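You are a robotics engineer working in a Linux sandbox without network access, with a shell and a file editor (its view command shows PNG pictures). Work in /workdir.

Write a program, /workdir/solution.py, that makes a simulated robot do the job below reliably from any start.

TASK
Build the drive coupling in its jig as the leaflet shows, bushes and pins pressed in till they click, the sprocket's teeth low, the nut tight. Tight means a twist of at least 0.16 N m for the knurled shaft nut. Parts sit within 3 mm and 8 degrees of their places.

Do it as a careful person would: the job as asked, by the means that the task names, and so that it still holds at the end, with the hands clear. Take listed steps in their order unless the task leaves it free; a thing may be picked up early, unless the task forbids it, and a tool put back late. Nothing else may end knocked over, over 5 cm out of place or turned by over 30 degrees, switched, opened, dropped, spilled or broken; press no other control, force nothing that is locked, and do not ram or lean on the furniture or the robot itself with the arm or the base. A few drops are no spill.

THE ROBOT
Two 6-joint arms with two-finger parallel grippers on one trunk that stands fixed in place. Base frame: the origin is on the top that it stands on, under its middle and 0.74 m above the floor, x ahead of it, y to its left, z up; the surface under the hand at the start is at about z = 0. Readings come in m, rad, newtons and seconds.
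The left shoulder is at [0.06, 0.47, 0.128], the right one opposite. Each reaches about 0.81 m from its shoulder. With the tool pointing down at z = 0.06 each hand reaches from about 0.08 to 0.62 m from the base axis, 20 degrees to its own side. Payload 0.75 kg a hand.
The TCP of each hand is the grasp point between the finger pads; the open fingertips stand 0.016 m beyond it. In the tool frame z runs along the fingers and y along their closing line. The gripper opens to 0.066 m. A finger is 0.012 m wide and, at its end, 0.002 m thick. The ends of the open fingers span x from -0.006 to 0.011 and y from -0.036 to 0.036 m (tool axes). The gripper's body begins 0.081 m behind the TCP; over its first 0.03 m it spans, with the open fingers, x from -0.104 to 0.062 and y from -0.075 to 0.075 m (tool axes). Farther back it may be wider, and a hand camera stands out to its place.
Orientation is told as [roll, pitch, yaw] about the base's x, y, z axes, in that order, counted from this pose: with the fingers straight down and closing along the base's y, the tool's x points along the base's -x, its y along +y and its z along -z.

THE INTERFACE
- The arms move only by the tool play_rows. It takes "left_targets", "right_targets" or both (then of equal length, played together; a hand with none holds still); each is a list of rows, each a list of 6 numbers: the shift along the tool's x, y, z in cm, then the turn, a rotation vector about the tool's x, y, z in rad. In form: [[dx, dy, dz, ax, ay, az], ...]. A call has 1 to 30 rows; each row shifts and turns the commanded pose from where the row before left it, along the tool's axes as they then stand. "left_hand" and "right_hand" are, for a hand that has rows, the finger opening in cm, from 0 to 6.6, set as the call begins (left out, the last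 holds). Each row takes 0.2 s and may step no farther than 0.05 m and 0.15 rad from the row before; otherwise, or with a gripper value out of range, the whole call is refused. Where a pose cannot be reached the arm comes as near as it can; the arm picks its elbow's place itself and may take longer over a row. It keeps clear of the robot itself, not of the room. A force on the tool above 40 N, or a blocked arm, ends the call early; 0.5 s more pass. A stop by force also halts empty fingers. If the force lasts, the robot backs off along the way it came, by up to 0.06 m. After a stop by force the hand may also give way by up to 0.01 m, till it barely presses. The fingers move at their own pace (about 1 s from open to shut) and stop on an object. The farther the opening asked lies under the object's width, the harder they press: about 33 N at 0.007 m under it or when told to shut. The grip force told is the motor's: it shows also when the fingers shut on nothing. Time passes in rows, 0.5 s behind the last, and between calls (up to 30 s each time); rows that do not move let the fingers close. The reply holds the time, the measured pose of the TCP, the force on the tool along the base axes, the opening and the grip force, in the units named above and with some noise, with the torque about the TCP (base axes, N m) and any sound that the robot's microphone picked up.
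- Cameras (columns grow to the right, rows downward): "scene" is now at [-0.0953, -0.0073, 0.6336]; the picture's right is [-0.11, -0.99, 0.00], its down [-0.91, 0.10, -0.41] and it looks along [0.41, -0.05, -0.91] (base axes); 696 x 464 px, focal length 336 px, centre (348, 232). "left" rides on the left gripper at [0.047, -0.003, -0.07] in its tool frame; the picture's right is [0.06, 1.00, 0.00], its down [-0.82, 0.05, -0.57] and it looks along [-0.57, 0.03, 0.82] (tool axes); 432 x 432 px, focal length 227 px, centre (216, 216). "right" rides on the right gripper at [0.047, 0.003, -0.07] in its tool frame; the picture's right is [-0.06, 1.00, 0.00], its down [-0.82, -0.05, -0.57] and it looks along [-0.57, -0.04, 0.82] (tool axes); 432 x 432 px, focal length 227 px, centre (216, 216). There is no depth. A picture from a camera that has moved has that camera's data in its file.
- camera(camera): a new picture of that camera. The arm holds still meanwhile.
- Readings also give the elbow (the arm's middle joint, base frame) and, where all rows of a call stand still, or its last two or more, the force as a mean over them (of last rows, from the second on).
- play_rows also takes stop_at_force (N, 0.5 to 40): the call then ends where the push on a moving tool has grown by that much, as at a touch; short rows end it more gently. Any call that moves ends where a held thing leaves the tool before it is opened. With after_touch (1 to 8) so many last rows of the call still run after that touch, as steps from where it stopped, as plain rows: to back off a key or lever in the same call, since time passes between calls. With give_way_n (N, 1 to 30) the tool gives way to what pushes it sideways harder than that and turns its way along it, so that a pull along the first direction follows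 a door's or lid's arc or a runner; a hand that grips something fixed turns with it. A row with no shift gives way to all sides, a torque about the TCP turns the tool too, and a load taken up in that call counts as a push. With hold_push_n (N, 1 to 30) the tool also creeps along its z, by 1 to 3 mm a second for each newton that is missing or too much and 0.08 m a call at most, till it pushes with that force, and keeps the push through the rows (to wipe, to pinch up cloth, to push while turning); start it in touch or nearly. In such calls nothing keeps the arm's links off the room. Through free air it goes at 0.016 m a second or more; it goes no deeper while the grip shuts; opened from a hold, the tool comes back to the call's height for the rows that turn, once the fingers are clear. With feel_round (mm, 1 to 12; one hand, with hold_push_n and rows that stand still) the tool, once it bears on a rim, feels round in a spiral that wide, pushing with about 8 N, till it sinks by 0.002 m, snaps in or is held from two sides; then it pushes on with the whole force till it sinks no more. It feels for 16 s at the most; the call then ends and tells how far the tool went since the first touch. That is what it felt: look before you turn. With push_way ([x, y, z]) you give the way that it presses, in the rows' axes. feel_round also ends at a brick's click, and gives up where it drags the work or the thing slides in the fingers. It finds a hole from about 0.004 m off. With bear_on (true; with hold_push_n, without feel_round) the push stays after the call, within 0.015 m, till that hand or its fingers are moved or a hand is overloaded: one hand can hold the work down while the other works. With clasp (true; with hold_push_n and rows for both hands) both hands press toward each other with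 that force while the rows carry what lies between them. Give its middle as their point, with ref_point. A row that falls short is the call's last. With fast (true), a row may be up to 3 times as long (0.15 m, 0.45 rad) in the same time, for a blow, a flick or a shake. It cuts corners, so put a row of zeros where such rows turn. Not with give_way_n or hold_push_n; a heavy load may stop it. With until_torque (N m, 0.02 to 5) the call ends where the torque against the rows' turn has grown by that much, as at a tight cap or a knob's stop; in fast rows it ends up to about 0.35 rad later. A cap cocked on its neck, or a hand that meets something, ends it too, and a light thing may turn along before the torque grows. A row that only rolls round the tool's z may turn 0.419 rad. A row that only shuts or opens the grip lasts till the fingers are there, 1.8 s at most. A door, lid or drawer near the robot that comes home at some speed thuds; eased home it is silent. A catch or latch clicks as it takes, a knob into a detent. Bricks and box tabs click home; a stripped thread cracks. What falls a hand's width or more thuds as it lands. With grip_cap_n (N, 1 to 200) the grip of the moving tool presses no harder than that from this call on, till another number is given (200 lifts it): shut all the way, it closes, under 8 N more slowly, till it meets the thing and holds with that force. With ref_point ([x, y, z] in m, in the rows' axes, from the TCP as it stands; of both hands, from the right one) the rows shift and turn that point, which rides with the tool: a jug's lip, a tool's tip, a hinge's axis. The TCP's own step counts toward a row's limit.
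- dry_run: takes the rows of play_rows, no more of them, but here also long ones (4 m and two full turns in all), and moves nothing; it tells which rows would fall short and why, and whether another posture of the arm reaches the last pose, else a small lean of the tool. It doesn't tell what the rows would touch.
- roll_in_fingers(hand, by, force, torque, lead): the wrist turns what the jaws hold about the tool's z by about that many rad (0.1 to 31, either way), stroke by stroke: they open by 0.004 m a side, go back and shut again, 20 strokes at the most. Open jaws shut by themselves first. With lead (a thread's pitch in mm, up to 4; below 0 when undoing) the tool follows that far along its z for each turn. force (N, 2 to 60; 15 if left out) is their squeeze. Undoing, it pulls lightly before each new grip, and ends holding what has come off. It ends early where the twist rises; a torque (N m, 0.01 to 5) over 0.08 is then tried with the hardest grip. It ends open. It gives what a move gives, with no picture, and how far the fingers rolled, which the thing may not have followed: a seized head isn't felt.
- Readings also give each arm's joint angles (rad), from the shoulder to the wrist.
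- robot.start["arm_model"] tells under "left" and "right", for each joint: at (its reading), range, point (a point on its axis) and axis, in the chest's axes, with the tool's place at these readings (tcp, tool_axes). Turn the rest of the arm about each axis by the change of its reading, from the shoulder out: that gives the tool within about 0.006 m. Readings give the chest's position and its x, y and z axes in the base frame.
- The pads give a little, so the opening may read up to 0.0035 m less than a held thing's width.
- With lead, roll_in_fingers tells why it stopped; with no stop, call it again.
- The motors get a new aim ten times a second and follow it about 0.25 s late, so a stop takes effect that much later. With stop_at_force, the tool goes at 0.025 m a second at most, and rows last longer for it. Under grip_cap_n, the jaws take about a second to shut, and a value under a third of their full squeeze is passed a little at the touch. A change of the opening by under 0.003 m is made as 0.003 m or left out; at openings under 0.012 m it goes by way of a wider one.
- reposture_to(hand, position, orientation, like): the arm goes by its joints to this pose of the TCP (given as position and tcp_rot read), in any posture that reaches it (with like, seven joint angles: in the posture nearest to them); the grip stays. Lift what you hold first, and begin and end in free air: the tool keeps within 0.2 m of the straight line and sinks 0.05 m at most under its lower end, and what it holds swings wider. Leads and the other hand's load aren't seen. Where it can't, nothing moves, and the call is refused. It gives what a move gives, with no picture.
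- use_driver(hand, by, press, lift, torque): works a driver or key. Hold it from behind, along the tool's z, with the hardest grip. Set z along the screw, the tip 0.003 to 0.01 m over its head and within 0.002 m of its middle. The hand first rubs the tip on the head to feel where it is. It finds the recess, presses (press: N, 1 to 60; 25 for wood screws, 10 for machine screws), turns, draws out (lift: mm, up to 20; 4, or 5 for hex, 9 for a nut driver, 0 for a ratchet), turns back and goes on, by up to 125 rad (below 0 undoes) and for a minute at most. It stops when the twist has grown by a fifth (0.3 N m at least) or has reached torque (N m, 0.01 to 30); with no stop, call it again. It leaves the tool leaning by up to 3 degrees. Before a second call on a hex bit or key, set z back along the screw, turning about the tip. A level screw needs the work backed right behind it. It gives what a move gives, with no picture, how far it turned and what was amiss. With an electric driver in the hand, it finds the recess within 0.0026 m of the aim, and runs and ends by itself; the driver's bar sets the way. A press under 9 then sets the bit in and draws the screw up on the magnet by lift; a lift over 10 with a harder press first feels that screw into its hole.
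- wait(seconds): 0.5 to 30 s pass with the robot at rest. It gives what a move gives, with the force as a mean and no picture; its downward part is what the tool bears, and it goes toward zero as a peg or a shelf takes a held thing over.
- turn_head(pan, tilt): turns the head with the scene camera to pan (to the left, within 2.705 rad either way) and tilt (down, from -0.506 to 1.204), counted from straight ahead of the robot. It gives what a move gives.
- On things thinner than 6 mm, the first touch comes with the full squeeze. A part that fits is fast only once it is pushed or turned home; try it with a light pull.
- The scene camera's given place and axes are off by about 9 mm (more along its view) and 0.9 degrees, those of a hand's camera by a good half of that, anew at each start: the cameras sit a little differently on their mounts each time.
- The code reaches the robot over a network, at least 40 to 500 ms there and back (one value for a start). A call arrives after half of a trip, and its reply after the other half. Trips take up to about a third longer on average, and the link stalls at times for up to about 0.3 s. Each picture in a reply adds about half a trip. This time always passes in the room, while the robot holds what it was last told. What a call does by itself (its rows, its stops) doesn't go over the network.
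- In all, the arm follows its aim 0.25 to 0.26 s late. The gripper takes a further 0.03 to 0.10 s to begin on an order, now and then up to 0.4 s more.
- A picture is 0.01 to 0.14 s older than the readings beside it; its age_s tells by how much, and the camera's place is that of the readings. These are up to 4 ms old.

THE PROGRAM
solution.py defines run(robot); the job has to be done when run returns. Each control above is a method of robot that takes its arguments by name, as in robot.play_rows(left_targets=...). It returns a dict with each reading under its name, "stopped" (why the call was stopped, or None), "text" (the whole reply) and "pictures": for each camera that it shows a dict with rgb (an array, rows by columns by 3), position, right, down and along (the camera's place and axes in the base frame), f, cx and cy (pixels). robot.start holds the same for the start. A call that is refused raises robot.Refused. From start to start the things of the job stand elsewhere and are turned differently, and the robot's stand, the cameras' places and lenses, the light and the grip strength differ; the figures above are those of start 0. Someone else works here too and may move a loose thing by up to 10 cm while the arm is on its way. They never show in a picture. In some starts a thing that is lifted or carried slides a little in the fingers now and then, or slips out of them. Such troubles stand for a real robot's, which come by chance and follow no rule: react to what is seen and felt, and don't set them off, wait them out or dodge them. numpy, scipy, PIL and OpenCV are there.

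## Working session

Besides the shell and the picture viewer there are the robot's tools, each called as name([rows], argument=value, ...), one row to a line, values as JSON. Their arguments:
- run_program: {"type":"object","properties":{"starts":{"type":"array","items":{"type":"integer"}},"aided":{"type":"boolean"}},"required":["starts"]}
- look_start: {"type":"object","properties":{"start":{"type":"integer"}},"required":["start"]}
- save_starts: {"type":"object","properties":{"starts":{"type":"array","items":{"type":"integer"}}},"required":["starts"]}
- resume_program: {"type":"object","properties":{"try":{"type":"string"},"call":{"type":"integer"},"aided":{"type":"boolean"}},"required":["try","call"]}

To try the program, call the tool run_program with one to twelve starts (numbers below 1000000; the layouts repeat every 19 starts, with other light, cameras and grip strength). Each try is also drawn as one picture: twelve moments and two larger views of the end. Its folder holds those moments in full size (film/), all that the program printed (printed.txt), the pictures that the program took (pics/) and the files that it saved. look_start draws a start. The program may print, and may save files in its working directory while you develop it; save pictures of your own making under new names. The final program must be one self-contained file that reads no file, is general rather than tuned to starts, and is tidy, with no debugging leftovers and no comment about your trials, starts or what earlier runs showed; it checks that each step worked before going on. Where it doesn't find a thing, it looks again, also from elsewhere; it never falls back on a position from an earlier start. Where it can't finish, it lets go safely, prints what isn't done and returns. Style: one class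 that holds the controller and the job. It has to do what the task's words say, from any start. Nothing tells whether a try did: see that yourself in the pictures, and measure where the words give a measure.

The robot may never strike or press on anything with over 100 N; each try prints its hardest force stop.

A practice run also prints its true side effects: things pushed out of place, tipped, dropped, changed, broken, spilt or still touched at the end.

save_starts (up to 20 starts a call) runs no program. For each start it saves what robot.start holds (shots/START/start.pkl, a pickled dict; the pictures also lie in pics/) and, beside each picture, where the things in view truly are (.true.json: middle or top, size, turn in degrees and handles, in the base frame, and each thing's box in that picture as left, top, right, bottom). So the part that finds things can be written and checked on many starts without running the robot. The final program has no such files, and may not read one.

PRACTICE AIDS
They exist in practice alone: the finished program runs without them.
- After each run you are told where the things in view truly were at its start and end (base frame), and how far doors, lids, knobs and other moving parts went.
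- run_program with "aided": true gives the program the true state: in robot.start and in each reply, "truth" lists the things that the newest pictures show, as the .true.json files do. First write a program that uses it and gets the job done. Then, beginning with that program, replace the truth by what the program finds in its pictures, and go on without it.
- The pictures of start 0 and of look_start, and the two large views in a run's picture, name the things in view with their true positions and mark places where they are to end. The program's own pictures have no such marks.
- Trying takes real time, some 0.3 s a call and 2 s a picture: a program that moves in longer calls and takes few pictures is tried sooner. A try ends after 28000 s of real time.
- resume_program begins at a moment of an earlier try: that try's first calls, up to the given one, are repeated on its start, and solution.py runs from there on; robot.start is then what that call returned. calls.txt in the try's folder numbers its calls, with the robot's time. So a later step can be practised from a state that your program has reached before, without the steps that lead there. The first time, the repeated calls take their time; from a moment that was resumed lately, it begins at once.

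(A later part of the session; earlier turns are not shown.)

```bash
cd /workdir; cat src/i_fit.py; cat tmp/x4.py; cat tmp/sum.py
```

```text
    def let_go(self, hand):
        arm = self.arms[hand]
        kind, arm.held = arm.held.kind, None
        self.take_aim(hand)
        self.grip(hand, (GRIPS[kind].width + 7) * MM)

    def set_down(self, plan):
        hand = plan.hand
        foot = plan.tool @ self.arms[hand].held.pose
        tool = shift(z=(plan.tool @ inverse(plan.grasp))[2, 3] - foot[2, 3]) @ plan.tool
        self.travel(hand, shift(z=0.025) @ tool)
        self.slide(hand, shift(z=-1.5 * MM) @ tool, pace=0.006)
        self.let_go(hand)
        self.slide(hand, shift(z=HOVER) @ tool)

    def lift_clear(self, hand):
        """Raise the held part straight up, off the shaft if it is on it."""
        tool = self.tool(hand)
        foot = tool @ self.arms[hand].held.pose
        top = HUB_FACE + height(self.assembly()) if flat_gap(foot, self.hub) < 0.015 else 0.0
        self.slide(hand, shift(z=max(top + 0.012 - foot[2, 3], 0.025)) @ tool, pace=0.004)

    def put_back(self, hand):
        held = self.arms[hand].held
        self.lift_clear(hand)
        self.check_held(hand, self.look(hand))
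        plans = [self.bench_plan(hand, held, place, inverse(held.pose)) for place in self.free_spots(held)]
        plans = [plan for plan in plans if np.isfinite(plan.cost)]
        if not plans:
            raise Setback(f"there is no room to put the {held.kind} down")
        self.set_down(min(plans, key=lambda plan: plan.cost))
        self.unsure.clear()

    # ------------------------------------------------------------ fitting

    def rise(self, hand, seat):
        """How high the held part's foot is over a seat."""
        return (self.tool(hand) @ self.arms[hand].held.pose - seat)[2, 3]

    def beside_hub(self, hand, tool):
        """A pose near this one where the held pin does not melt into the bright hub in the picture."""
        held = self.arms[hand].held
        for way in (0.035, 0.05, 0.065):
            tools = [pose(way * spun[:3, 0]) @ tool for spun in spins(np.eye(4))]
            tools = [moved for moved in tools if flat_gap(moved @ held.pose, self.hub) > 0.071]
            cost, best = self.best_tool(hand, tools, self.width(hand), self.obstacles(), 0.005)
            if cost < 4:
                return best
        return tool

    def line_up(self, hand, step):
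        """Bring the held part over its place and see both in one picture; give the seat and which place it is."""
        held = self.arms[hand].held
        plan, at = self.seat_plan(hand, step, inverse(held.pose))
        if not np.isfinite(plan.cost):
            raise Setback(f"the {step.kind} cannot be brought to its place as it is held")
        on_hub = inverse(self.hub) @ plan.tool @ held.pose
        above = shift(z=(step.clear - step.seat + 13) * MM) @ plan.tool
        self.travel(hand, self.beside_hub(hand, above) if step.kind == "pin" else above)
        view = self.look(hand)
        self.check_held(hand, view)
        if step.kind == "pin":
            self.slide(hand, above)
            view = self.look(hand)
        return (self.hub if step.kind == "upper hub" else self.sight_hub(hand, view)) @ on_hub, at

    def feel_in(self, hand, step, seat):
        """Lower the held part lightly into its mouth; where it is held up, stir it in widening circles."""
        arm, mouth = self.arms[hand], (step.mouth - step.seat) * MM
        foot, tool = arm.held.pose[:3, 3], shift(z=mouth) @ seat @ inverse(arm.held.pose)
        depth = min(0.6 * mouth, 6 * MM)
        self.slide(hand, shift(z=max(step.clear - step.mouth + 4, 11) * MM) @ tool)
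        self.home_in(hand, shift(z=-depth / 2) @ tool, foot, gap=depth / 2 + 2.5 * MM, run_up=7 * MM)
        aim, asked, circles = arm.aim, self.rise(hand, seat), [0.8 * MM, 1.6 * MM, 2.5 * MM, 3.5 * MM]
        while self.rise(hand, seat) > mouth - depth:
            miss, lag = (seat - self.tool(hand) @ arm.held.pose)[:2, 3], self.rise(hand, seat) - asked
            drop = 3.7 * MM - max(lag, 0) if lag < 2.5 * MM else 0.7 * MM
            aim, asked = aim + self.fine_turns(hand, foot, np.r_[0.5 * miss, -drop]), asked - drop
            if lag < 2.5 * MM:
                self.rock(hand, np.linspace(arm.aim, aim, 7)[1:])
            elif circles:
                size = circles.pop(0)
                self.rock(hand, [aim + self.fine_turns(hand, foot, size * turn_z(angle)[:3, 0])
                                 for angle in np.arange(20) * np.pi / 6] + [aim])
            else:
                return False
        return True

    def sink(self, hand, seat):
        """Lower the held part in short steps till it is held up; tell how far it stays from home."""
        held, stalls = self.arms[hand].held, 0
        rise = self.rise(hand, seat)
        while stalls < 3 and rise > 0.5 * MM:
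            self.slide(hand, shift(z=max(rise - 5 * MM, -2 * MM)) @ seat @ inverse(held.pose), pace=0.002)
            if flat_gap(self.tool(hand) @ held.pose, seat) > 3.5 * MM:
                return np.inf
            before, rise = rise, self.rise(hand, seat)
            stalls = stalls + 1 if rise > before - MM else 0
        return rise

    def insert(self, hand, step):
        """Put the held part into a place of its own, and tell which."""
        held = self.arms[hand].held
        for _ in range(3):
            seat, at = self.line_up(hand, step)
            self.unsure = [(step, at)]
            self.sounds.clear()
            if step.kind == "nut":
                self.start_nut(hand, step, seat)
                return at
            if self.feel_in(hand, step, seat) and self.sink(hand, seat) < min(9, 0.6 * (step.mouth - step.seat)) * MM:
                return at
            held.jolted = True
            self.dead_ends.append((hand, seat @ inverse(held.pose)))
            self.lift_clear(hand)
        raise Setback(f"the {step.kind} does not go in")

    def fit(self, hand, step):
        at = self.insert(hand, step)
        self.let_go(hand)
        self.slide(hand, shift(z=0.035) @ self.tool(hand))
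        self.settle(step, at, self.inspect(hand, step, at))

    def settle(self, step, at, rise=None):
        """Make sure that a part is in its place, and bring it home if it is not yet."""
        for _ in range(4):
            if self.clicked() if step.kind in PUSH_FITS else self.is_home(step, rise):
                break
            hand, tool = self.pressing_pose(step, at)
            if rise is None:
                self.grip(hand, WIDE)
                self.travel(hand, shift(z=0.04) @ tool)
                rise = self.inspect(hand, step, at)
                if rise is None:
                    self.unsure.remove((step, at))
                    raise Setback(f"the {step.kind} is not in its place")
            else:
                if step.kind == "nut":
                    self.resume_nut(step, rise)
                else:
                    self.press(hand, step, tool, rise)
                rise = None if self.clicked() or step.kind == "nut" else self.inspect(hand, step, at)
        if not self.clicked() and not self.is_home(step, rise):
            raise Setback(f"the {step.kind} does not go home")
        self.unsure.remove((step, at))
        self.fitted.append((step, at))
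        self.sounds.clear()

    def is_home(self, step, rise):
        return rise is not None and rise < 2.5 * MM and (step.kind != "nut" or self.tight)

    def clicked(self):
        return any("snap" in sound or "click" in sound for sound in self.sounds)

    def inspect(self, hand, step, at):
        """How high a part that was let go stands over its seat; None if it is not seen there."""
        view, part, below = self.look(hand), SHAPES[step.kind], self.assembly()
        hidden = view.hidden.copy()
        for z in (0, 0.01, 0.02):
            view.hidden |= silhouette(view, part, shift(z=z) @ self.seat(step, at), 2)
        hub = self.sight_hub(hand, view) if step.kind != "upper hub" else self.hub
        view.hidden = hidden
        seat = hub @ inverse(self.hub) @ self.seat(step, at)
        fits = []
        for z in np.arange(0, step.clear - step.seat + 3, 2):
            blockers = raised(below, -step.seat - z, -np.array(at)).solids
            shape = part._replace(solids=part.solids + tuple(s._replace(edges="") for s in blockers))
            fits.append(fit_outline(view, shape, seat @ shift(z=z * MM), (0.4, 0.4, 3, 1, 1, 1), spans=(3, 2, 2, 1.5)))
        fit = max(fits, key=lambda fit: fit.quality)
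        self.last_fit = fit
        return (fit.pose - seat)[2, 3] if fit.quality > 0.4 else None

    def pressing_pose(self, step, at, tilts=(0, 12, -12)):
        """The hand, with the other one parked, and the tool's pose to press on a part in its place."""
        opening, top = PRESSES[step.kind]
        tools = [spun @ turn_y(tilt * DEG) @ DOWN @ pose(-PAD_TIP) for tilt in tilts
                 for spun in spins(self.seat(step, at) @ shift(z=top * MM))]
        obstacles = self.obstacles()
        _, hand, tool = min(((self.awkwardness(hand, tool, opening * MM, obstacles, 0.04, 3 * MM)
                              + min(self.awkwardness(hand, shift(z=0.03) @ tool, WIDE, obstacles, 0.01), 50)
                              + 8 * lean(tool, DOWN) + 0.7 * self.parked(hand), hand, tool)
                             for hand in HANDS for tool in tools), key=lambda option: option[0])
        self.make_room(hand)
        return hand, tool

    def press(self, hand, step, tool, rise):
        """Press a part home with the fingertips, harder and harder till it clicks."""
        self.grip(hand, PRESSES[step.kind][0] * MM)
        self.travel(hand, shift(z=max(rise, 0) + 0.02) @ tool)
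        self.home_in(hand, shift(z=max(rise, 0)) @ tool, gap=3.5 * MM, run_up=5 * MM, pace=2.5 * MM)
        for force in (7, 14, 20, 25, 29, 33, 37) if step.kind in PUSH_FITS else (6, 12):
            self.push(hand, tool, force)
            if self.clicked() or self.reply[hand + "_wrist_force"][2] > 32 or flat_gap(self.tool(hand), tool) > 8 * MM:
                break
        self.push(hand, tool, 0)
        self.slide(hand, shift(z=0.035) @ tool)
        if not self.clicked():
            self.grip(hand, WIDE)

    # ------------------------------------------------------------ the nut

    def roll(self, hand, angle):
        """Roll the hand, the way that runs a nut down, and give the torque that it then reads."""
        aim = self.arms[hand].aim + ROLL * SENSES[hand] * angle
        self.play(hand, [aim, aim, aim])
        return self.reply[hand + "_wrist_torque"][2]

    def roll_left(self, hand):
        return STROKE / 2 - (self.arms[hand].aim * SENSES[hand])[5]

    def new_grip(self, hand, seat):
        """Open, roll back and take the nut again."""
        self.take_aim(hand)
        self.grip(hand, 0.04)
        self.roll(hand, self.roll_left(hand) - STROKE)
        now = self.tool(hand)
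        tool = pose(seat[:3, 3] + 8.5 * MM * UP, (swing(now[:3, 2], -UP) @ now)[:3, :3]) @ pose(-ROLL_TIP)
        self.slide(hand, shift(z=7 * MM) @ tool)
        self.home_in(hand, tool, ROLL_TIP, run_up=5 * MM, pace=2.5 * MM)
        self.grip(hand, 0.0)
        if not self.holds(hand, "nut"):
            raise Setback("the fingers missed the nut")
        return self.tool(hand)

    def start_nut(self, hand, step, seat):
        """Set the held nut on its thread with a light push, and screw it on."""
        arm, mouth = self.arms[hand], (step.mouth - step.seat) * MM
        foot = arm.held.pose[:3, 3]
        self.home_in(hand, shift(z=mouth) @ seat @ inverse(arm.held.pose), foot, gap=1.5 * MM)
        aim = arm.aim + self.fine_turns(hand, foot, (mouth - self.rise(hand, seat) - 4 * MM) * UP)
        self.rock(hand, np.linspace(arm.aim, aim, 9)[1:])
        held, arm.held, angle = arm.held, None, self.roll_left(hand)
        self.run_down(hand, seat, THREAD - angle, [self.roll(hand, angle)])
        arm.held = held

    def resume_nut(self, step, rise):
        """Go on with a nut that stands on its thread."""
        hand, tool = self.pressing_pose(step, MIDDLE[0], tilts=(0,))
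        self.grip(hand, 0.04)
        self.travel(hand, shift(z=0.03) @ tool)
        seat = self.sight_hub(hand, self.look(hand)) @ shift(z=step.seat * MM)
        self.roll(hand, self.roll_left(hand) - 1.5)
        idle = [self.roll(hand, 0.3) for _ in range(5)]
        self.run_down(hand, seat, min(rise / PITCH * 2 * np.pi, THREAD), idle)
        self.take_aim(hand)
        self.grip(hand, 0.04)
        self.slide(hand, shift(z=0.035) @ self.tool(hand))

    def run_down(self, hand, seat, to_go, torques):
        """Turn the nut till it is tight, in short steps over the last of about so many radians.

        The torque counts from what the wrist reads while the nut runs free. The hand bears down
        meanwhile, since the hub would otherwise turn in the jig.
        """
        force, strained, tool = 17, 0, None
        while to_go > -20 and force < 30:
            slid = tool is not None and (carry(self.tool(hand), ROLL_TIP) - seat[:3, 3])[2] < MM
            if tool is None or slid or strained > 4 or self.roll_left(hand) < 0.05:
                force, strained = force + 5 * (strained > 4), 0
                tool = self.new_grip(hand, seat)
                if to_go < STROKE + 7:
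                    self.push(hand, tool, force)
            angle = min(self.roll_left(hand), max(to_go - 7, 0.12), STROKE / 3)
            torques.append(self.roll(hand, angle))
            to_go -= angle
            twists = np.array(torques) - np.median(torques[:30])
            strained = strained + 1 if twists[-1] > 0.06 else 0
            if strained > 1 and (twists[-1] > TWIST + 0.06 or twists[-3:].min() > TWIST + 0.03):
                self.tight = True
                return
        raise Setback("the nut does not get tight")

    # ------------------------------------------------------------ the whole job

    def attempt(self, step):
        """Try to get one part of this step into its place, or nearer to it."""
        if self.unsure:
            self.settle(*self.unsure[-1])
            return
        self.survey()
        if not self.candidates(step.kind):
            self.search(step.kind)
            self.survey()
        part, take, put = self.choose(step)
        self.pick(part, take)
        if put:
            self.set_down(put)
        else:
            self.fit(take.hand, step)

    def free_hands(self):
        """Get the hands free after a setback, putting back what they still hold."""
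        for hand, arm in self.arms.items():
            if arm.held or not self.parked(hand):
                self.take_aim(hand)
                if arm.held and self.holds(hand, arm.held.kind):
                    self.put_back(hand)
                else:
                    arm.held = None
                    self.grip(hand, min(self.width(hand) + 0.012, OPEN))
                    self.slide(hand, shift(z=0.03) @ self.tool(hand))

    def persist(self, action, done, patience):
        """Repeat an action till it is done or has been tried so often; tell whether it is done."""
        troubled = False
        for _ in range(patience):
            if done():
                break
            try:
                if troubled:
                    self.free_hands()
                troubled = False
                action()
            except (Setback, self.robot.Refused) as setback:
                print(f"Setback: {setback}.")
                troubled = True
        return done()

    def build(self):
        if self.persist(self.prepare, lambda: self.ready, 4):
            for step in STEPS:
                if not self.persist(lambda: self.attempt(step), lambda: not self.free_places(step),
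                                    6 + 3 * len(step.places)):
                    break
        self.persist(self.withdraw, lambda: all(self.parked(hand) and not self.arms[hand].held for hand in HANDS), 3)
        missing = [f"{len(self.free_places(step))} x {step.kind}" for step in STEPS if self.free_places(step)]
        print(f"Not fitted: {', '.join(missing)}." if missing else "The coupling is built and its nut is tight.")

    def withdraw(self):
        self.free_hands()
        for hand in HANDS:
            self.park(hand)


def run(robot):
    CouplingBuilder(robot).build()
def run(robot):
    s = Dev(robot)
    try: s.build()
    except Exception: print(traceback.format_exc()[-450:])
import sys,re,glob
def nums(s): return [float(x) for x in re.findall(r'-?\d+\.?\d*',s)]
for run in sorted(sum((glob.glob('/workdir/runs/'+a+'*') for a in sys.argv[1].split(',')),[])):
    W=int(sys.argv[2]) if len(sys.argv)>2 else 150
    print('=====',run.split('/')[-1]);head=None;fed='';last=None
    for l in open(run+'/out.txt'):
        l=re.sub(r' +',' ',l.replace('np.float64','').replace('array','')).replace('[ ','[').replace('-0. ','0 ').replace('0. ','0 ').strip()
        w=l.split()
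        if not w or re.match(r'^[~^ ]+$',l): continue
        if re.match(r'^\[\d+ \w+\] stops so far: \d+, the hardest at \d+ N( heard: snap)?$',l): continue
        k=w[0];show=True
        if k=='##': head=l[:62];continue
        if k=='==': fed=l;continue
        if k in('sight','mount'): show=float(w[3 if k=='sight' else 1])<.55 and k=='mount'
        elif k=='measure': show='FAIL' in l or (float(w[3])<.6 and 'pin' not in head) or max(map(abs,nums(l)[2:4]))>14
        elif k=='held': n=nums(l);show=n[1]<.5 or max(map(abs,n[2:5]))>3 or max(map(abs,n[5:7]))>4
        elif k=='hub': n=nums(l);show=n[1]<.55 or max(map(abs,n[2:5]))>2.5
        elif k=='grip': show=False
        elif k=='feel': show=int(w[2])>19 or nums(l.split('(')[-1])[2]>-3.5
        elif k=='sink': show=nums(l.split('(')[-1])[2]>(6.5 if 'bush' in head or 'pin' in head else 2.2)
        elif k=='inspect': show='None' in l or nums(l)[1]<.5 or nums(l)[2]>(7 if 'bush' in head or 'pin' in head else 2.2)
        elif k=='press': show='snap' not in l
        elif k=='TRUE': show=False
        elif 'heard: snap' in l and len(l)<40: show=False
        if show:
            if head and head!=last: print(head);last=head
            print(' ',l[:W])
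    print('  last',fed)
```

run_program(starts=[1,3,4,6,7,9,10,11,14,17,18,2], aided=true)

```text
start 1: the program ran to its end; ended at 1656 s after 966 calls; force stops 0; side effects: none; picture: runs/028_start1/film.png
truly, at the start (base frame, m): bronze thrust ring middle [0.098, -0.053, 0.005], turned -61.0 degrees; upper coupling hub middle [0.366, 0.334, 0.039], turned 139.0 degrees; ball bearing middle [0.156, 0.172, 0.006], turned 83.0 degrees; brass distance collar middle [0.21, -0.213, 0.007], turned 9.0 degrees; chain sprocket middle [0.176, -0.119, 0.008], turned -164.0 degrees; rubber bush middle [0.109, 0.35, 0.012], turned 175.0 degrees; drive pin middle [0.4, -0.337, 0.007], turned -102.0 degrees; rubber bush middle [0.071, 0.223, 0.012], turned -26.0 degrees; drive pin middle [0.013, -0.107, 0.007], turned -65.0 degrees; rubber bush middle [0.199, 0.12, 0.012], turned -100.0 degrees; drive pin middle [0.371, 0.038, 0.007], turned -104.0 degrees; rubber bush middle [0.315, 0.162, 0.012], turned 138.0 degrees; drive pin middle [0.338, -0.006, 0.007], turned 117.0 degrees; knurled shaft nut middle [0.029, -0.174, 0.008], turned -128.0 degrees; leaflet middle [0.504, -0.048, 0.133], turned -88.0 degrees; lower coupling hub middle [0.21, 0.0, 0.043], turned -90.0 degrees
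truly, at the end (base frame, m): upper coupling hub middle [0.21, 0.0, 0.106], turned 86.0 degrees; ball bearing middle [0.21, 0.001, 0.099], turned 79.0 degrees; brass distance collar middle [0.21, 0.001, 0.111], turned 19.0 degrees; chain sprocket middle [0.21, 0.001, 0.126], turned 162.0 degrees; drive pin middle [0.185, 0.029, 0.069], turned 157.0 degrees; drive pin middle [0.181, -0.024, 0.069], turned -164.0 degrees; drive pin middle [0.239, 0.025, 0.069], turned 30.0 degrees; drive pin middle [0.235, -0.028, 0.069], turned -46.0 degrees; knurled shaft nut middle [0.21, 0.0, 0.142], turned -139.0 degrees; parts bin middle [0.49, 0.52, 0.063], turned -92.0 degrees; ear defenders middle [0.51, -0.5, 0.041], turned -20.0 degrees; pin block middle [0.29, -0.24, 0.015], turned -90.0 degrees

start 3: the program ran to its end; ended at 2742 s after 1345 calls; force stops 0; side effects: none; picture: runs/028_start3/film.png
truly, at the start (base frame, m): bronze thrust ring middle [0.111, 0.197, 0.005], turned -108.0 degrees; upper coupling hub middle [0.332, 0.152, 0.039], turned 71.0 degrees; ball bearing middle [0.343, -0.187, 0.006], turned 82.0 degrees; brass distance collar middle [0.395, 0.038, 0.007], turned 166.0 degrees; chain sprocket middle [0.292, -0.444, 0.008], turned -24.0 degrees; rubber bush middle [0.212, -0.039, 0.012], turned 53.0 degrees; drive pin middle [0.335, -0.333, 0.007], turned -86.0 degrees; rubber bush middle [0.448, 0.008, 0.012], turned 88.0 degrees; drive pin middle [0.509, -0.305, 0.007], turned 38.0 degrees; rubber bush middle [0.216, 0.255, 0.012], turned 4.0 degrees; drive pin middle [0.255, -0.309, 0.007], turned 63.0 degrees; rubber bush middle [0.437, 0.207, 0.012], turned 65.0 degrees; drive pin middle [0.556, -0.381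, 0.007], turned -5.0 degrees; knurled shaft nut middle [0.473, -0.09, 0.008], turned 108.0 degrees; lower coupling hub middle [0.36, -0.05, 0.043], turned -90.0 degrees; pin block middle [0.44, -0.29, 0.015], turned -90.0 degrees
truly, at the end (base frame, m): upper coupling hub middle [0.36, -0.05, 0.106], turned -89.0 degrees; ball bearing middle [0.36, -0.05, 0.099], turned 81.0 degrees; brass distance collar middle [0.36, -0.05, 0.111], turned -148.0 degrees; chain sprocket middle [0.292, -0.444, 0.008], turned -24.0 degrees; drive pin middle [0.333, -0.023, 0.069], turned 162.0 degrees; drive pin middle [0.334, -0.077, 0.069], turned -177.0 degrees; drive pin middle [0.387, -0.077, 0.069], turned -71.0 degrees; drive pin middle [0.387, -0.023, 0.069], turned 73.0 degrees; knurled shaft nut middle [0.473, -0.09, 0.008], turned 108.0 degrees; pin block middle [0.44, -0.29, 0.015], turned -90.0 degrees; parts bin middle [0.64, 0.47, 0.063], turned -92.0 degrees; ear defenders middle [0.66, -0.55, 0.041], turned -20.0 degrees

start 4: the program ran to its end; ended at 1646 s after 990 calls; force stops 0; side effects: none; picture: runs/028_start4/film.png
truly, at the start (base frame, m): bronze thrust ring middle [0.332, 0.326, 0.005], turned 88.0 degrees; upper coupling hub middle [0.404, 0.229, 0.039], turned -175.0 degrees; ball bearing middle [0.297, -0.217, 0.006], turned 12.0 degrees; brass distance collar middle [0.215, -0.278, 0.007], turned 88.0 degrees; chain sprocket middle [0.324, -0.142, 0.008], turned -31.0 degrees; rubber bush middle [0.248, 0.204, 0.012], turned 103.0 degrees; drive pin middle [0.375, -0.327, 0.007], turned -78.0 degrees; rubber bush middle [0.546, 0.357, 0.012], turned -93.0 degrees; drive pin middle [0.479, 0.069, 0.007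], turned -172.0 degrees; rubber bush middle [0.225, 0.048, 0.012], turned 135.0 degrees; drive pin middle [0.599, -0.21, 0.007], turned -35.0 degrees; rubber bush middle [0.258, 0.419, 0.012], turned -5.0 degrees; drive pin middle [0.364, -0.222, 0.007], turned -9.0 degrees; knurled shaft nut middle [0.245, -0.052, 0.008], turned 115.0 degrees; lower coupling hub middle [0.36, 0.05, 0.043], turned -90.0 degrees; pin block middle [0.44, -0.19, 0.015], turned -90.0 degrees
truly, at the end (base frame, m): upper coupling hub middle [0.36, 0.051, 0.106], turned 176.0 degrees; ball bearing middle [0.36, 0.051, 0.099], turned 173.0 degrees; chain sprocket middle [0.36, 0.051, 0.126], turned -107.0 degrees; drive pin middle [0.331, 0.026, 0.069], turned -164.0 degrees; drive pin middle [0.385, 0.022, 0.069], turned -91.0 degrees; drive pin middle [0.335, 0.079, 0.069], turned 166.0 degrees; knurled shaft nut middle [0.36, 0.051, 0.142], turned 144.0 degrees; pin block middle [0.44, -0.19, 0.015], turned -90.0 degrees; ear defenders middle [0.66, -0.45, 0.041], turned -20.0 degrees; parts bin middle [0.64, 0.57, 0.063], turned -92.0 degrees

start 6: the program ran to its end; ended at 1941 s after 1071 calls; force stops 0; side effects: none; picture: runs/028_start6/film.png
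truly, at the start (base frame, m): bronze thrust ring middle [0.22, 0.055, 0.005], turned 173.0 degrees; upper coupling hub middle [0.09, 0.122, 0.039], turned -166.0 degrees; ball bearing middle [0.265, -0.014, 0.006], turned -142.0 degrees; brass distance collar middle [0.261, -0.154, 0.007], turned 161.0 degrees; chain sprocket middle [-0.061, -0.231, 0.008], turned 41.0 degrees; rubber bush middle [0.081, 0.25, 0.012], turned 79.0 degrees; drive pin middle [0.35, -0.403, 0.007], turned -108.0 degrees; rubber bush middle [-0.078, 0.271, 0.012], turned 107.0 degrees; drive pin middle [0.129, -0.251, 0.007], turned -168.0 degrees; rubber bush middle [0.051, -0.149, 0.012], turned 25.0 degrees; drive pin middle [-0.096, -0.092, 0.007], turned 159.0 degrees; rubber bush middle [0.191, 0.115, 0.012], turned -54.0 degrees; drive pin middle [0.314, -0.233, 0.007], turned 142.0 degrees; knurled shaft nut middle [0.149, -0.186, 0.008], turned 93.0 degrees; parts bin middle [0.44, 0.47, 0.063], turned -92.0 degrees; ear defenders middle [0.46, -0.55, 0.041], turned -20.0 degrees
truly, at the end (base frame, m): upper coupling hub middle [0.16, -0.05, 0.106], turned 176.0 degrees; brass distance collar middle [0.16, -0.051, 0.111], turned 142.0 degrees; chain sprocket middle [0.16, -0.05, 0.126], turned -8.0 degrees; drive pin middle [0.185, -0.079, 0.069], turned -17.0 degrees; drive pin middle [0.136, -0.022, 0.069], turned 54.0 degrees; drive pin middle [0.131, -0.075, 0.069], turned -147.0 degrees; drive pin middle [0.189, -0.026, 0.069], turned 75.0 degrees; knurled shaft nut middle [0.16, -0.05, 0.142], turned 128.0 degrees; parts bin middle [0.44, 0.47, 0.063], turned -92.0 degrees; ear defenders middle [0.46, -0.55, 0.041], turned -20.0 degrees; pin block middle [0.24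, -0.29, 0.015], turned -90.0 degrees; penetrating oil can middle [0.5, 0.79, 0.081], turned -90.0 degrees

start 7: the program ran to its end; ended at 1995 s after 996 calls; force stops 0; side effects: none; picture: runs/028_start7/film.png
truly, at the start (base frame, m): bronze thrust ring middle [0.34, 0.33, 0.005], turned 133.0 degrees; upper coupling hub middle [0.522, 0.359, 0.039], turned 9.0 degrees; ball bearing middle [0.361, -0.08, 0.006], turned 4.0 degrees; brass distance collar middle [0.512, -0.115, 0.007], turned 83.0 degrees; chain sprocket middle [0.199, -0.261, 0.008], turned -139.0 degrees; rubber bush middle [0.238, 0.255, 0.012], turned 13.0 degrees; drive pin middle [0.278, -0.243, 0.007], turned -107.0 degrees; rubber bush middle [0.273, 0.168, 0.012], turned 15.0 degrees; drive pin middle [0.493, -0.05, 0.007], turned -120.0 degrees; rubber bush middle [0.18, 0.068, 0.012], turned 85.0 degrees; drive pin middle [0.343, -0.321, 0.007], turned -129.0 degrees; rubber bush middle [0.451, 0.166, 0.012], turned -59.0 degrees; drive pin middle [0.211, -0.089, 0.007], turned 154.0 degrees; knurled shaft nut middle [0.421, -0.338, 0.008], turned -76.0 degrees; lower coupling hub middle [0.36, 0.05, 0.043], turned -90.0 degrees; pin block middle [0.44, -0.19, 0.015], turned -90.0 degrees
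truly, at the end (base frame, m): upper coupling hub middle [0.36, 0.051, 0.106], turned -92.0 degrees; ball bearing middle [0.36, 0.051, 0.099], turned -11.0 degrees; chain sprocket middle [0.36, 0.05, 0.126], turned -109.0 degrees; drive pin middle [0.386, 0.023, 0.069], turned -50.0 degrees; drive pin middle [0.388, 0.077, 0.069], turned 58.0 degrees; drive pin middle [0.332, 0.024, 0.069], turned -140.0 degrees; drive pin middle [0.334, 0.078, 0.069], turned -168.0 degrees; knurled shaft nut middle [0.36, 0.051, 0.142], turned -26.0 degrees; pin block middle [0.44, -0.19, 0.015], turned -90.0 degrees; ear defenders middle [0.66, -0.45, 0.041], turned -20.0 degrees; parts bin middle [0.64, 0.57, 0.063], turned -92.0 degrees

start 9: the program ran to its end; ended at 1947 s after 1013 calls; force stops 0; side effects: none; picture: runs/028_start9/film.png
truly, at the start (base frame, m): bronze thrust ring middle [0.08, 0.121, 0.005], turned -155.0 degrees; upper coupling hub middle [0.23, 0.447, 0.039], turned 69.0 degrees; ball bearing middle [0.258, -0.123, 0.006], turned 174.0 degrees; brass distance collar middle [0.45, 0.062, 0.007], turned -69.0 degrees; chain sprocket middle [0.426, -0.399, 0.008], turned 8.0 degrees; rubber bush middle [0.526, 0.352, 0.012], turned 126.0 degrees; drive pin middle [0.3, -0.177, 0.007], turned 82.0 degrees; rubber bush middle [0.302, 0.227, 0.012], turned 109.0 degrees; drive pin middle [0.466, 0.0, 0.007], turned 14.0 degrees; rubber bush middle [0.262, 0.135, 0.012], turned 10.0 degrees; drive pin middle [0.36, -0.082, 0.007], turned 158.0 degrees; rubber bush middle [0.256, 0.319, 0.012], turned 140.0 degrees; drive pin middle [0.407, -0.062, 0.007], turned -57.0 degrees; knurled shaft nut middle [0.33, -0.293, 0.008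], turned 89.0 degrees; lower coupling hub middle [0.36, 0.05, 0.043], turned -90.0 degrees; pin block middle [0.44, -0.19, 0.015], turned -90.0 degrees
truly, at the end (base frame, m): upper coupling hub middle [0.36, 0.05, 0.106], turned -6.0 degrees; ball bearing middle [0.36, 0.05, 0.099], turned -178.0 degrees; chain sprocket middle [0.361, 0.051, 0.126], turned 82.0 degrees; drive pin middle [0.331, 0.027, 0.069], turned 175.0 degrees; drive pin middle [0.337, 0.08, 0.069], turned 165.0 degrees; drive pin middle [0.384, 0.021, 0.069], turned -55.0 degrees; drive pin middle [0.39, 0.074, 0.069], turned 51.0 degrees; knurled shaft nut middle [0.36, 0.05, 0.142], turned 146.0 degrees; pin block middle [0.44, -0.19, 0.015], turned -90.0 degrees; ear defenders middle [0.66, -0.45, 0.041], turned -20.0 degrees; parts bin middle [0.64, 0.57, 0.063], turned -92.0 degrees

start 10: the program ran to its end; ended at 1605 s after 932 calls; force stops 0; side effects: none; picture: runs/028_start10/film.png
truly, at the start (base frame, m): bronze thrust ring middle [0.26, 0.347, 0.005], turned 87.0 degrees; upper coupling hub middle [0.517, 0.374, 0.039], turned 120.0 degrees; ball bearing middle [0.493, 0.062, 0.006], turned -78.0 degrees; brass distance collar middle [0.533, -0.312, 0.007], turned 116.0 degrees; chain sprocket middle [0.159, -0.131, 0.008], turned 42.0 degrees; rubber bush middle [0.208, 0.161, 0.012], turned 55.0 degrees; drive pin middle [0.37, -0.358, 0.007], turned -112.0 degrees; rubber bush middle [0.398, 0.242, 0.012], turned 0.0 degrees; drive pin middle [0.256, -0.259, 0.007], turned 44.0 degrees; rubber bush middle [0.16, 0.248, 0.012], turned 118.0 degrees; drive pin middle [0.447, 0.044, 0.007], turned 28.0 degrees; rubber bush middle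 [0.386, 0.168, 0.012], turned -90.0 degrees; drive pin middle [0.244, -0.095, 0.007], turned -176.0 degrees; knurled shaft nut middle [0.304, -0.122, 0.008], turned 103.0 degrees; lower coupling hub middle [0.36, 0.05, 0.043], turned -90.0 degrees; pin block middle [0.44, -0.19, 0.015], turned -90.0 degrees
truly, at the end (base frame, m): upper coupling hub middle [0.359, 0.051, 0.106], turned 86.0 degrees; ball bearing middle [0.359, 0.051, 0.099], turned -112.0 degrees; chain sprocket middle [0.359, 0.051, 0.126], turned 52.0 degrees; drive pin middle [0.331, 0.026, 0.069], turned -179.0 degrees; drive pin middle [0.384, 0.022, 0.069], turned -78.0 degrees; drive pin middle [0.335, 0.079, 0.069], turned 165.0 degrees; drive pin middle [0.388, 0.075, 0.069], turned 29.0 degrees; knurled shaft nut middle [0.359, 0.051, 0.142], turned -177.0 degrees; pin block middle [0.44, -0.19, 0.015], turned -90.0 degrees; ear defenders middle [0.66, -0.45, 0.041], turned -20.0 degrees; parts bin middle [0.64, 0.57, 0.063], turned -92.0 degrees

start 11: the program ran to its end; ended at 1660 s after 982 calls; force stops 0; side effects: none; picture: runs/028_start11/film.png
truly, at the start (base frame, m): bronze thrust ring middle [0.073, 0.256, 0.005], turned 113.0 degrees; upper coupling hub middle [0.244, 0.248, 0.039], turned -103.0 degrees; ball bearing middle [0.153, -0.145, 0.006], turned -26.0 degrees; brass distance collar middle [0.344, -0.029, 0.007], turned 97.0 degrees; chain sprocket middle [0.256, -0.419, 0.008], turned -102.0 degrees; rubber bush middle [0.242, 0.144, 0.012], turned -171.0 degrees; drive pin middle [0.366, -0.261, 0.007], turned -106.0 degrees; rubber bush middle [0.342, 0.367, 0.012], turned -171.0 degrees; drive pin middle [0.21, -0.321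, 0.007], turned 172.0 degrees; rubber bush middle [0.291, 0.102, 0.012], turned -86.0 degrees; drive pin middle [0.094, -0.297, 0.007], turned -56.0 degrees; rubber bush middle [0.131, 0.354, 0.012], turned 161.0 degrees; drive pin middle [0.069, -0.209, 0.007], turned -32.0 degrees; knurled shaft nut middle [0.336, -0.078, 0.008], turned 74.0 degrees; leaflet middle [0.503, 0.008, 0.133], turned -92.0 degrees; pin block middle [0.29, -0.24, 0.015], turned -90.0 degrees
truly, at the end (base frame, m): upper coupling hub middle [0.21, 0.0, 0.106], turned -92.0 degrees; ball bearing middle [0.21, 0.0, 0.099], turned -29.0 degrees; brass distance collar middle [0.21, 0.0, 0.111], turned 79.0 degrees; chain sprocket middle [0.21, 0.0, 0.126], turned -45.0 degrees; drive pin middle [0.184, 0.027, 0.069], turned -178.0 degrees; drive pin middle [0.182, -0.026, 0.069], turned -141.0 degrees; drive pin middle [0.238, 0.026, 0.069], turned 6.0 degrees; drive pin middle [0.236, -0.028, 0.069], turned -58.0 degrees; knurled shaft nut middle [0.21, 0.0, 0.142], turned 91.0 degrees; ear defenders middle [0.51, -0.5, 0.041], turned -20.0 degrees; parts bin middle [0.49, 0.52, 0.063], turned -92.0 degrees; pin block middle [0.29, -0.24, 0.015], turned -90.0 degrees

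start 14: the program ran to its end; ended at 2117 s after 1166 calls; force stops 0; side effects: none; picture: runs/028_start14/film.png
truly, at the start (base frame, m): bronze thrust ring middle [0.148, 0.203, 0.005], turned -1.0 degrees; upper coupling hub middle [0.389, 0.228, 0.039], turned 175.0 degrees; ball bearing middle [0.451, 0.066, 0.006], turned -9.0 degrees; brass distance collar middle [0.447, -0.142, 0.007], turned 98.0 degrees; chain sprocket middle [0.115, -0.209, 0.008], turned -137.0 degrees; rubber bush middle [0.268, 0.108, 0.012], turned -166.0 degrees; drive pin middle [0.29, -0.199, 0.007], turned 22.0 degrees; rubber bush middle [0.322, 0.108, 0.012], turned -115.0 degrees; drive pin middle [0.252, -0.302, 0.007], turned -170.0 degrees; rubber bush middle [0.4, 0.11, 0.012], turned 158.0 degrees; drive pin middle [0.447, -0.092, 0.007], turned -80.0 degrees; rubber bush middle [0.258, 0.157, 0.012], turned 22.0 degrees; drive pin middle [0.352, -0.084, 0.011], turned -89.0 degrees; knurled shaft nut middle [0.186, 0.124, 0.008], turned -157.0 degrees; lower coupling hub middle [0.31, 0.0, 0.043], turned -90.0 degrees; pin block middle [0.39, -0.24, 0.015], turned -90.0 degrees
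truly, at the end (base frame, m): upper coupling hub middle [0.31, 0.001, 0.106], turned 89.0 degrees; ball bearing middle [0.451, 0.066, 0.006], turned -9.0 degrees; brass distance collar middle [0.447, -0.142, 0.007], turned 98.0 degrees; chain sprocket middle [0.115, -0.209, 0.008], turned -137.0 degrees; drive pin middle [0.336, -0.027, 0.069], turned -60.0 degrees; drive pin middle [0.283, -0.025, 0.069], turned -162.0 degrees; drive pin middle [0.338, 0.027, 0.069], turned 50.0 degrees; drive pin middle [0.352, -0.084, 0.011], turned -89.0 degrees; knurled shaft nut middle [0.186, 0.124, 0.008], turned -157.0 degrees; pin block middle [0.39, -0.24, 0.015], turned -90.0 degrees; parts bin middle [0.59, 0.52, 0.063], turned -92.0 degrees; ear defenders middle [0.61, -0.5, 0.041], turned -20.0 degrees

start 17: the program ran to its end; ended at 1851 s after 1019 calls; force stops 0; side effects: none; picture: runs/028_start17/film.png
truly, at the start (base frame, m): bronze thrust ring middle [0.43, 0.147, 0.005], turned 0.0 degrees; upper coupling hub middle [0.39, 0.451, 0.039], turned -1.0 degrees; ball bearing middle [0.483, -0.181, 0.006], turned 25.0 degrees; brass distance collar middle [0.191, -0.231, 0.007], turned -173.0 degrees; chain sprocket middle [0.06, -0.098, 0.008], turned 176.0 degrees; rubber bush middle [0.197, 0.175, 0.012], turned 129.0 degrees; drive pin middle [0.209, 0.023, 0.007], turned 153.0 degrees; rubber bush middle [0.383, 0.3, 0.012], turned -160.0 degrees; drive pin middle [0.28, -0.091, 0.007], turned -158.0 degrees; rubber bush middle [0.167, 0.254, 0.012], turned -56.0 degrees; drive pin middle [0.261, -0.191, 0.007], turned -70.0 degrees; rubber bush middle [0.231, 0.442, 0.012], turned 91.0 degrees; drive pin middle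 [0.553, -0.17, 0.007], turned -63.0 degrees; knurled shaft nut middle [0.362, 0.002, 0.008], turned 132.0 degrees; lower coupling hub middle [0.31, 0.1, 0.043], turned -90.0 degrees; pin block middle [0.39, -0.14, 0.015], turned -90.0 degrees
truly, at the end (base frame, m): upper coupling hub middle [0.31, 0.1, 0.106], turned -92.0 degrees; ball bearing middle [0.31, 0.1, 0.099], turned 82.0 degrees; chain sprocket middle [0.31, 0.1, 0.126], turned -155.0 degrees; drive pin middle [0.336, 0.072, 0.069], turned -47.0 degrees; drive pin middle [0.282, 0.074, 0.069], turned -166.0 degrees; drive pin middle [0.284, 0.128, 0.069], turned 174.0 degrees; knurled shaft nut middle [0.31, 0.1, 0.142], turned 1.0 degrees; ear defenders middle [0.61, -0.4, 0.041], turned -20.0 degrees; parts bin middle [0.59, 0.62, 0.063], turned -92.0 degrees; pin block middle [0.39, -0.14, 0.015], turned -90.0 degrees; lower coupling hub middle [0.31, 0.1, 0.043], turned -91.0 degrees

start 18: the program ran to its end; ended at 1805 s after 1071 calls; force stops 0; side effects: none; picture: runs/028_start18/film.png
truly, at the start (base frame, m): bronze thrust ring middle [0.184, 0.147, 0.005], turned -61.0 degrees; upper coupling hub middle [0.503, 0.384, 0.039], turned -54.0 degrees; ball bearing middle [0.57, -0.266, 0.006], turned 167.0 degrees; brass distance collar middle [0.245, -0.133, 0.007], turned -117.0 degrees; chain sprocket middle [0.17, -0.082, 0.008], turned 145.0 degrees; rubber bush middle [0.093, 0.163, 0.012], turned -53.0 degrees; drive pin middle [0.366, -0.343, 0.007], turned -158.0 degrees; rubber bush middle [0.318, 0.305, 0.012], turned 8.0 degrees; drive pin middle [0.481, 0.02, 0.007], turned -89.0 degrees; rubber bush middle [0.425, 0.165, 0.012], turned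 177.0 degrees; drive pin middle [0.359, -0.219, 0.007], turned -51.0 degrees; rubber bush middle [0.255, 0.361, 0.012], turned 139.0 degrees; drive pin middle [0.085, -0.113, 0.007], turned 154.0 degrees; knurled shaft nut middle [0.47, 0.077, 0.008], turned 16.0 degrees; lower coupling hub middle [0.36, 0.05, 0.043], turned -90.0 degrees; pin block middle [0.44, -0.19, 0.015], turned -90.0 degrees
truly, at the end (base frame, m): upper coupling hub middle [0.359, 0.05, 0.106], turned 158.0 degrees; ball bearing middle [0.359, 0.05, 0.099], turned -3.0 degrees; chain sprocket middle [0.359, 0.05, 0.126], turned 48.0 degrees; drive pin middle [0.344, 0.085, 0.069], turned 95.0 degrees; drive pin middle [0.394, 0.065, 0.069], turned 47.0 degrees; drive pin middle [0.325, 0.035, 0.069], turned 162.0 degrees; drive pin middle [0.374, 0.015, 0.069], turned -65.0 degrees; knurled shaft nut middle [0.359, 0.05, 0.142], turned -96.0 degrees; pin block middle [0.44, -0.19, 0.015], turned -90.0 degrees; ear defenders middle [0.66, -0.45, 0.041], turned -20.0 degrees; parts bin middle [0.64, 0.57, 0.063], turned -92.0 degrees

start 2: the program ran to its end; ended at 1963 s after 916 calls; force stops 0; side effects: none; picture: runs/028_start2/film.png
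truly, at the start (base frame, m): bronze thrust ring middle [0.317, 0.042, 0.005], turned 151.0 degrees; upper coupling hub middle [0.277, 0.433, 0.039], turned 49.0 degrees; ball bearing middle [0.319, 0.241, 0.006], turned 37.0 degrees; brass distance collar middle [0.291, -0.288, 0.007], turned -132.0 degrees; chain sprocket middle [0.103, -0.288, 0.008], turned 99.0 degrees; rubber bush middle [0.079, 0.213, 0.012], turned -134.0 degrees; drive pin middle [0.161, -0.118, 0.007], turned -72.0 degrees; rubber bush middle [0.099, 0.344, 0.012], turned -39.0 degrees; drive pin middle [0.176, -0.057, 0.007], turned 173.0 degrees; rubber bush middle [0.139, 0.203, 0.012], turned 156.0 degrees; drive pin middle [0.232, -0.156, 0.007], turned -48.0 degrees; rubber bush middle [0.049, 0.281, 0.012], turned 39.0 degrees; drive pin middle [0.185, -0.208, 0.007], turned 6.0 degrees; knurled shaft nut middle [0.124, -0.17, 0.008], turned 86.0 degrees; lower coupling hub middle [0.21, 0.1, 0.043], turned -90.0 degrees; leaflet middle [0.503, 0.121, 0.133], turned -84.0 degrees
truly, at the end (base frame, m): upper coupling hub middle [0.21, 0.1, 0.106], turned -1.0 degrees; ball bearing middle [0.21, 0.1, 0.099], turned 7.0 degrees; chain sprocket middle [0.21, 0.1, 0.126], turned -127.0 degrees; drive pin middle [0.236, 0.073, 0.069], turned -57.0 degrees; drive pin middle [0.183, 0.073, 0.069], turned -123.0 degrees; drive pin middle [0.183, 0.127, 0.069], turned 161.0 degrees; drive pin middle [0.237, 0.126, 0.069], turned 32.0 degrees; knurled shaft nut middle [0.21, 0.1, 0.142], turned 122.0 degrees; ear defenders middle [0.51, -0.4, 0.041], turned -20.0 degrees; parts bin middle [0.49, 0.62, 0.063], turned -92.0 degrees; pin block middle [0.29, -0.14, 0.015], turned -90.0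 degrees; lower coupling hub middle [0.21, 0.1, 0.043], turned -89.0 degrees; leaflet middle [0.503, 0.121, 0.133], turned -84.0 degrees
```

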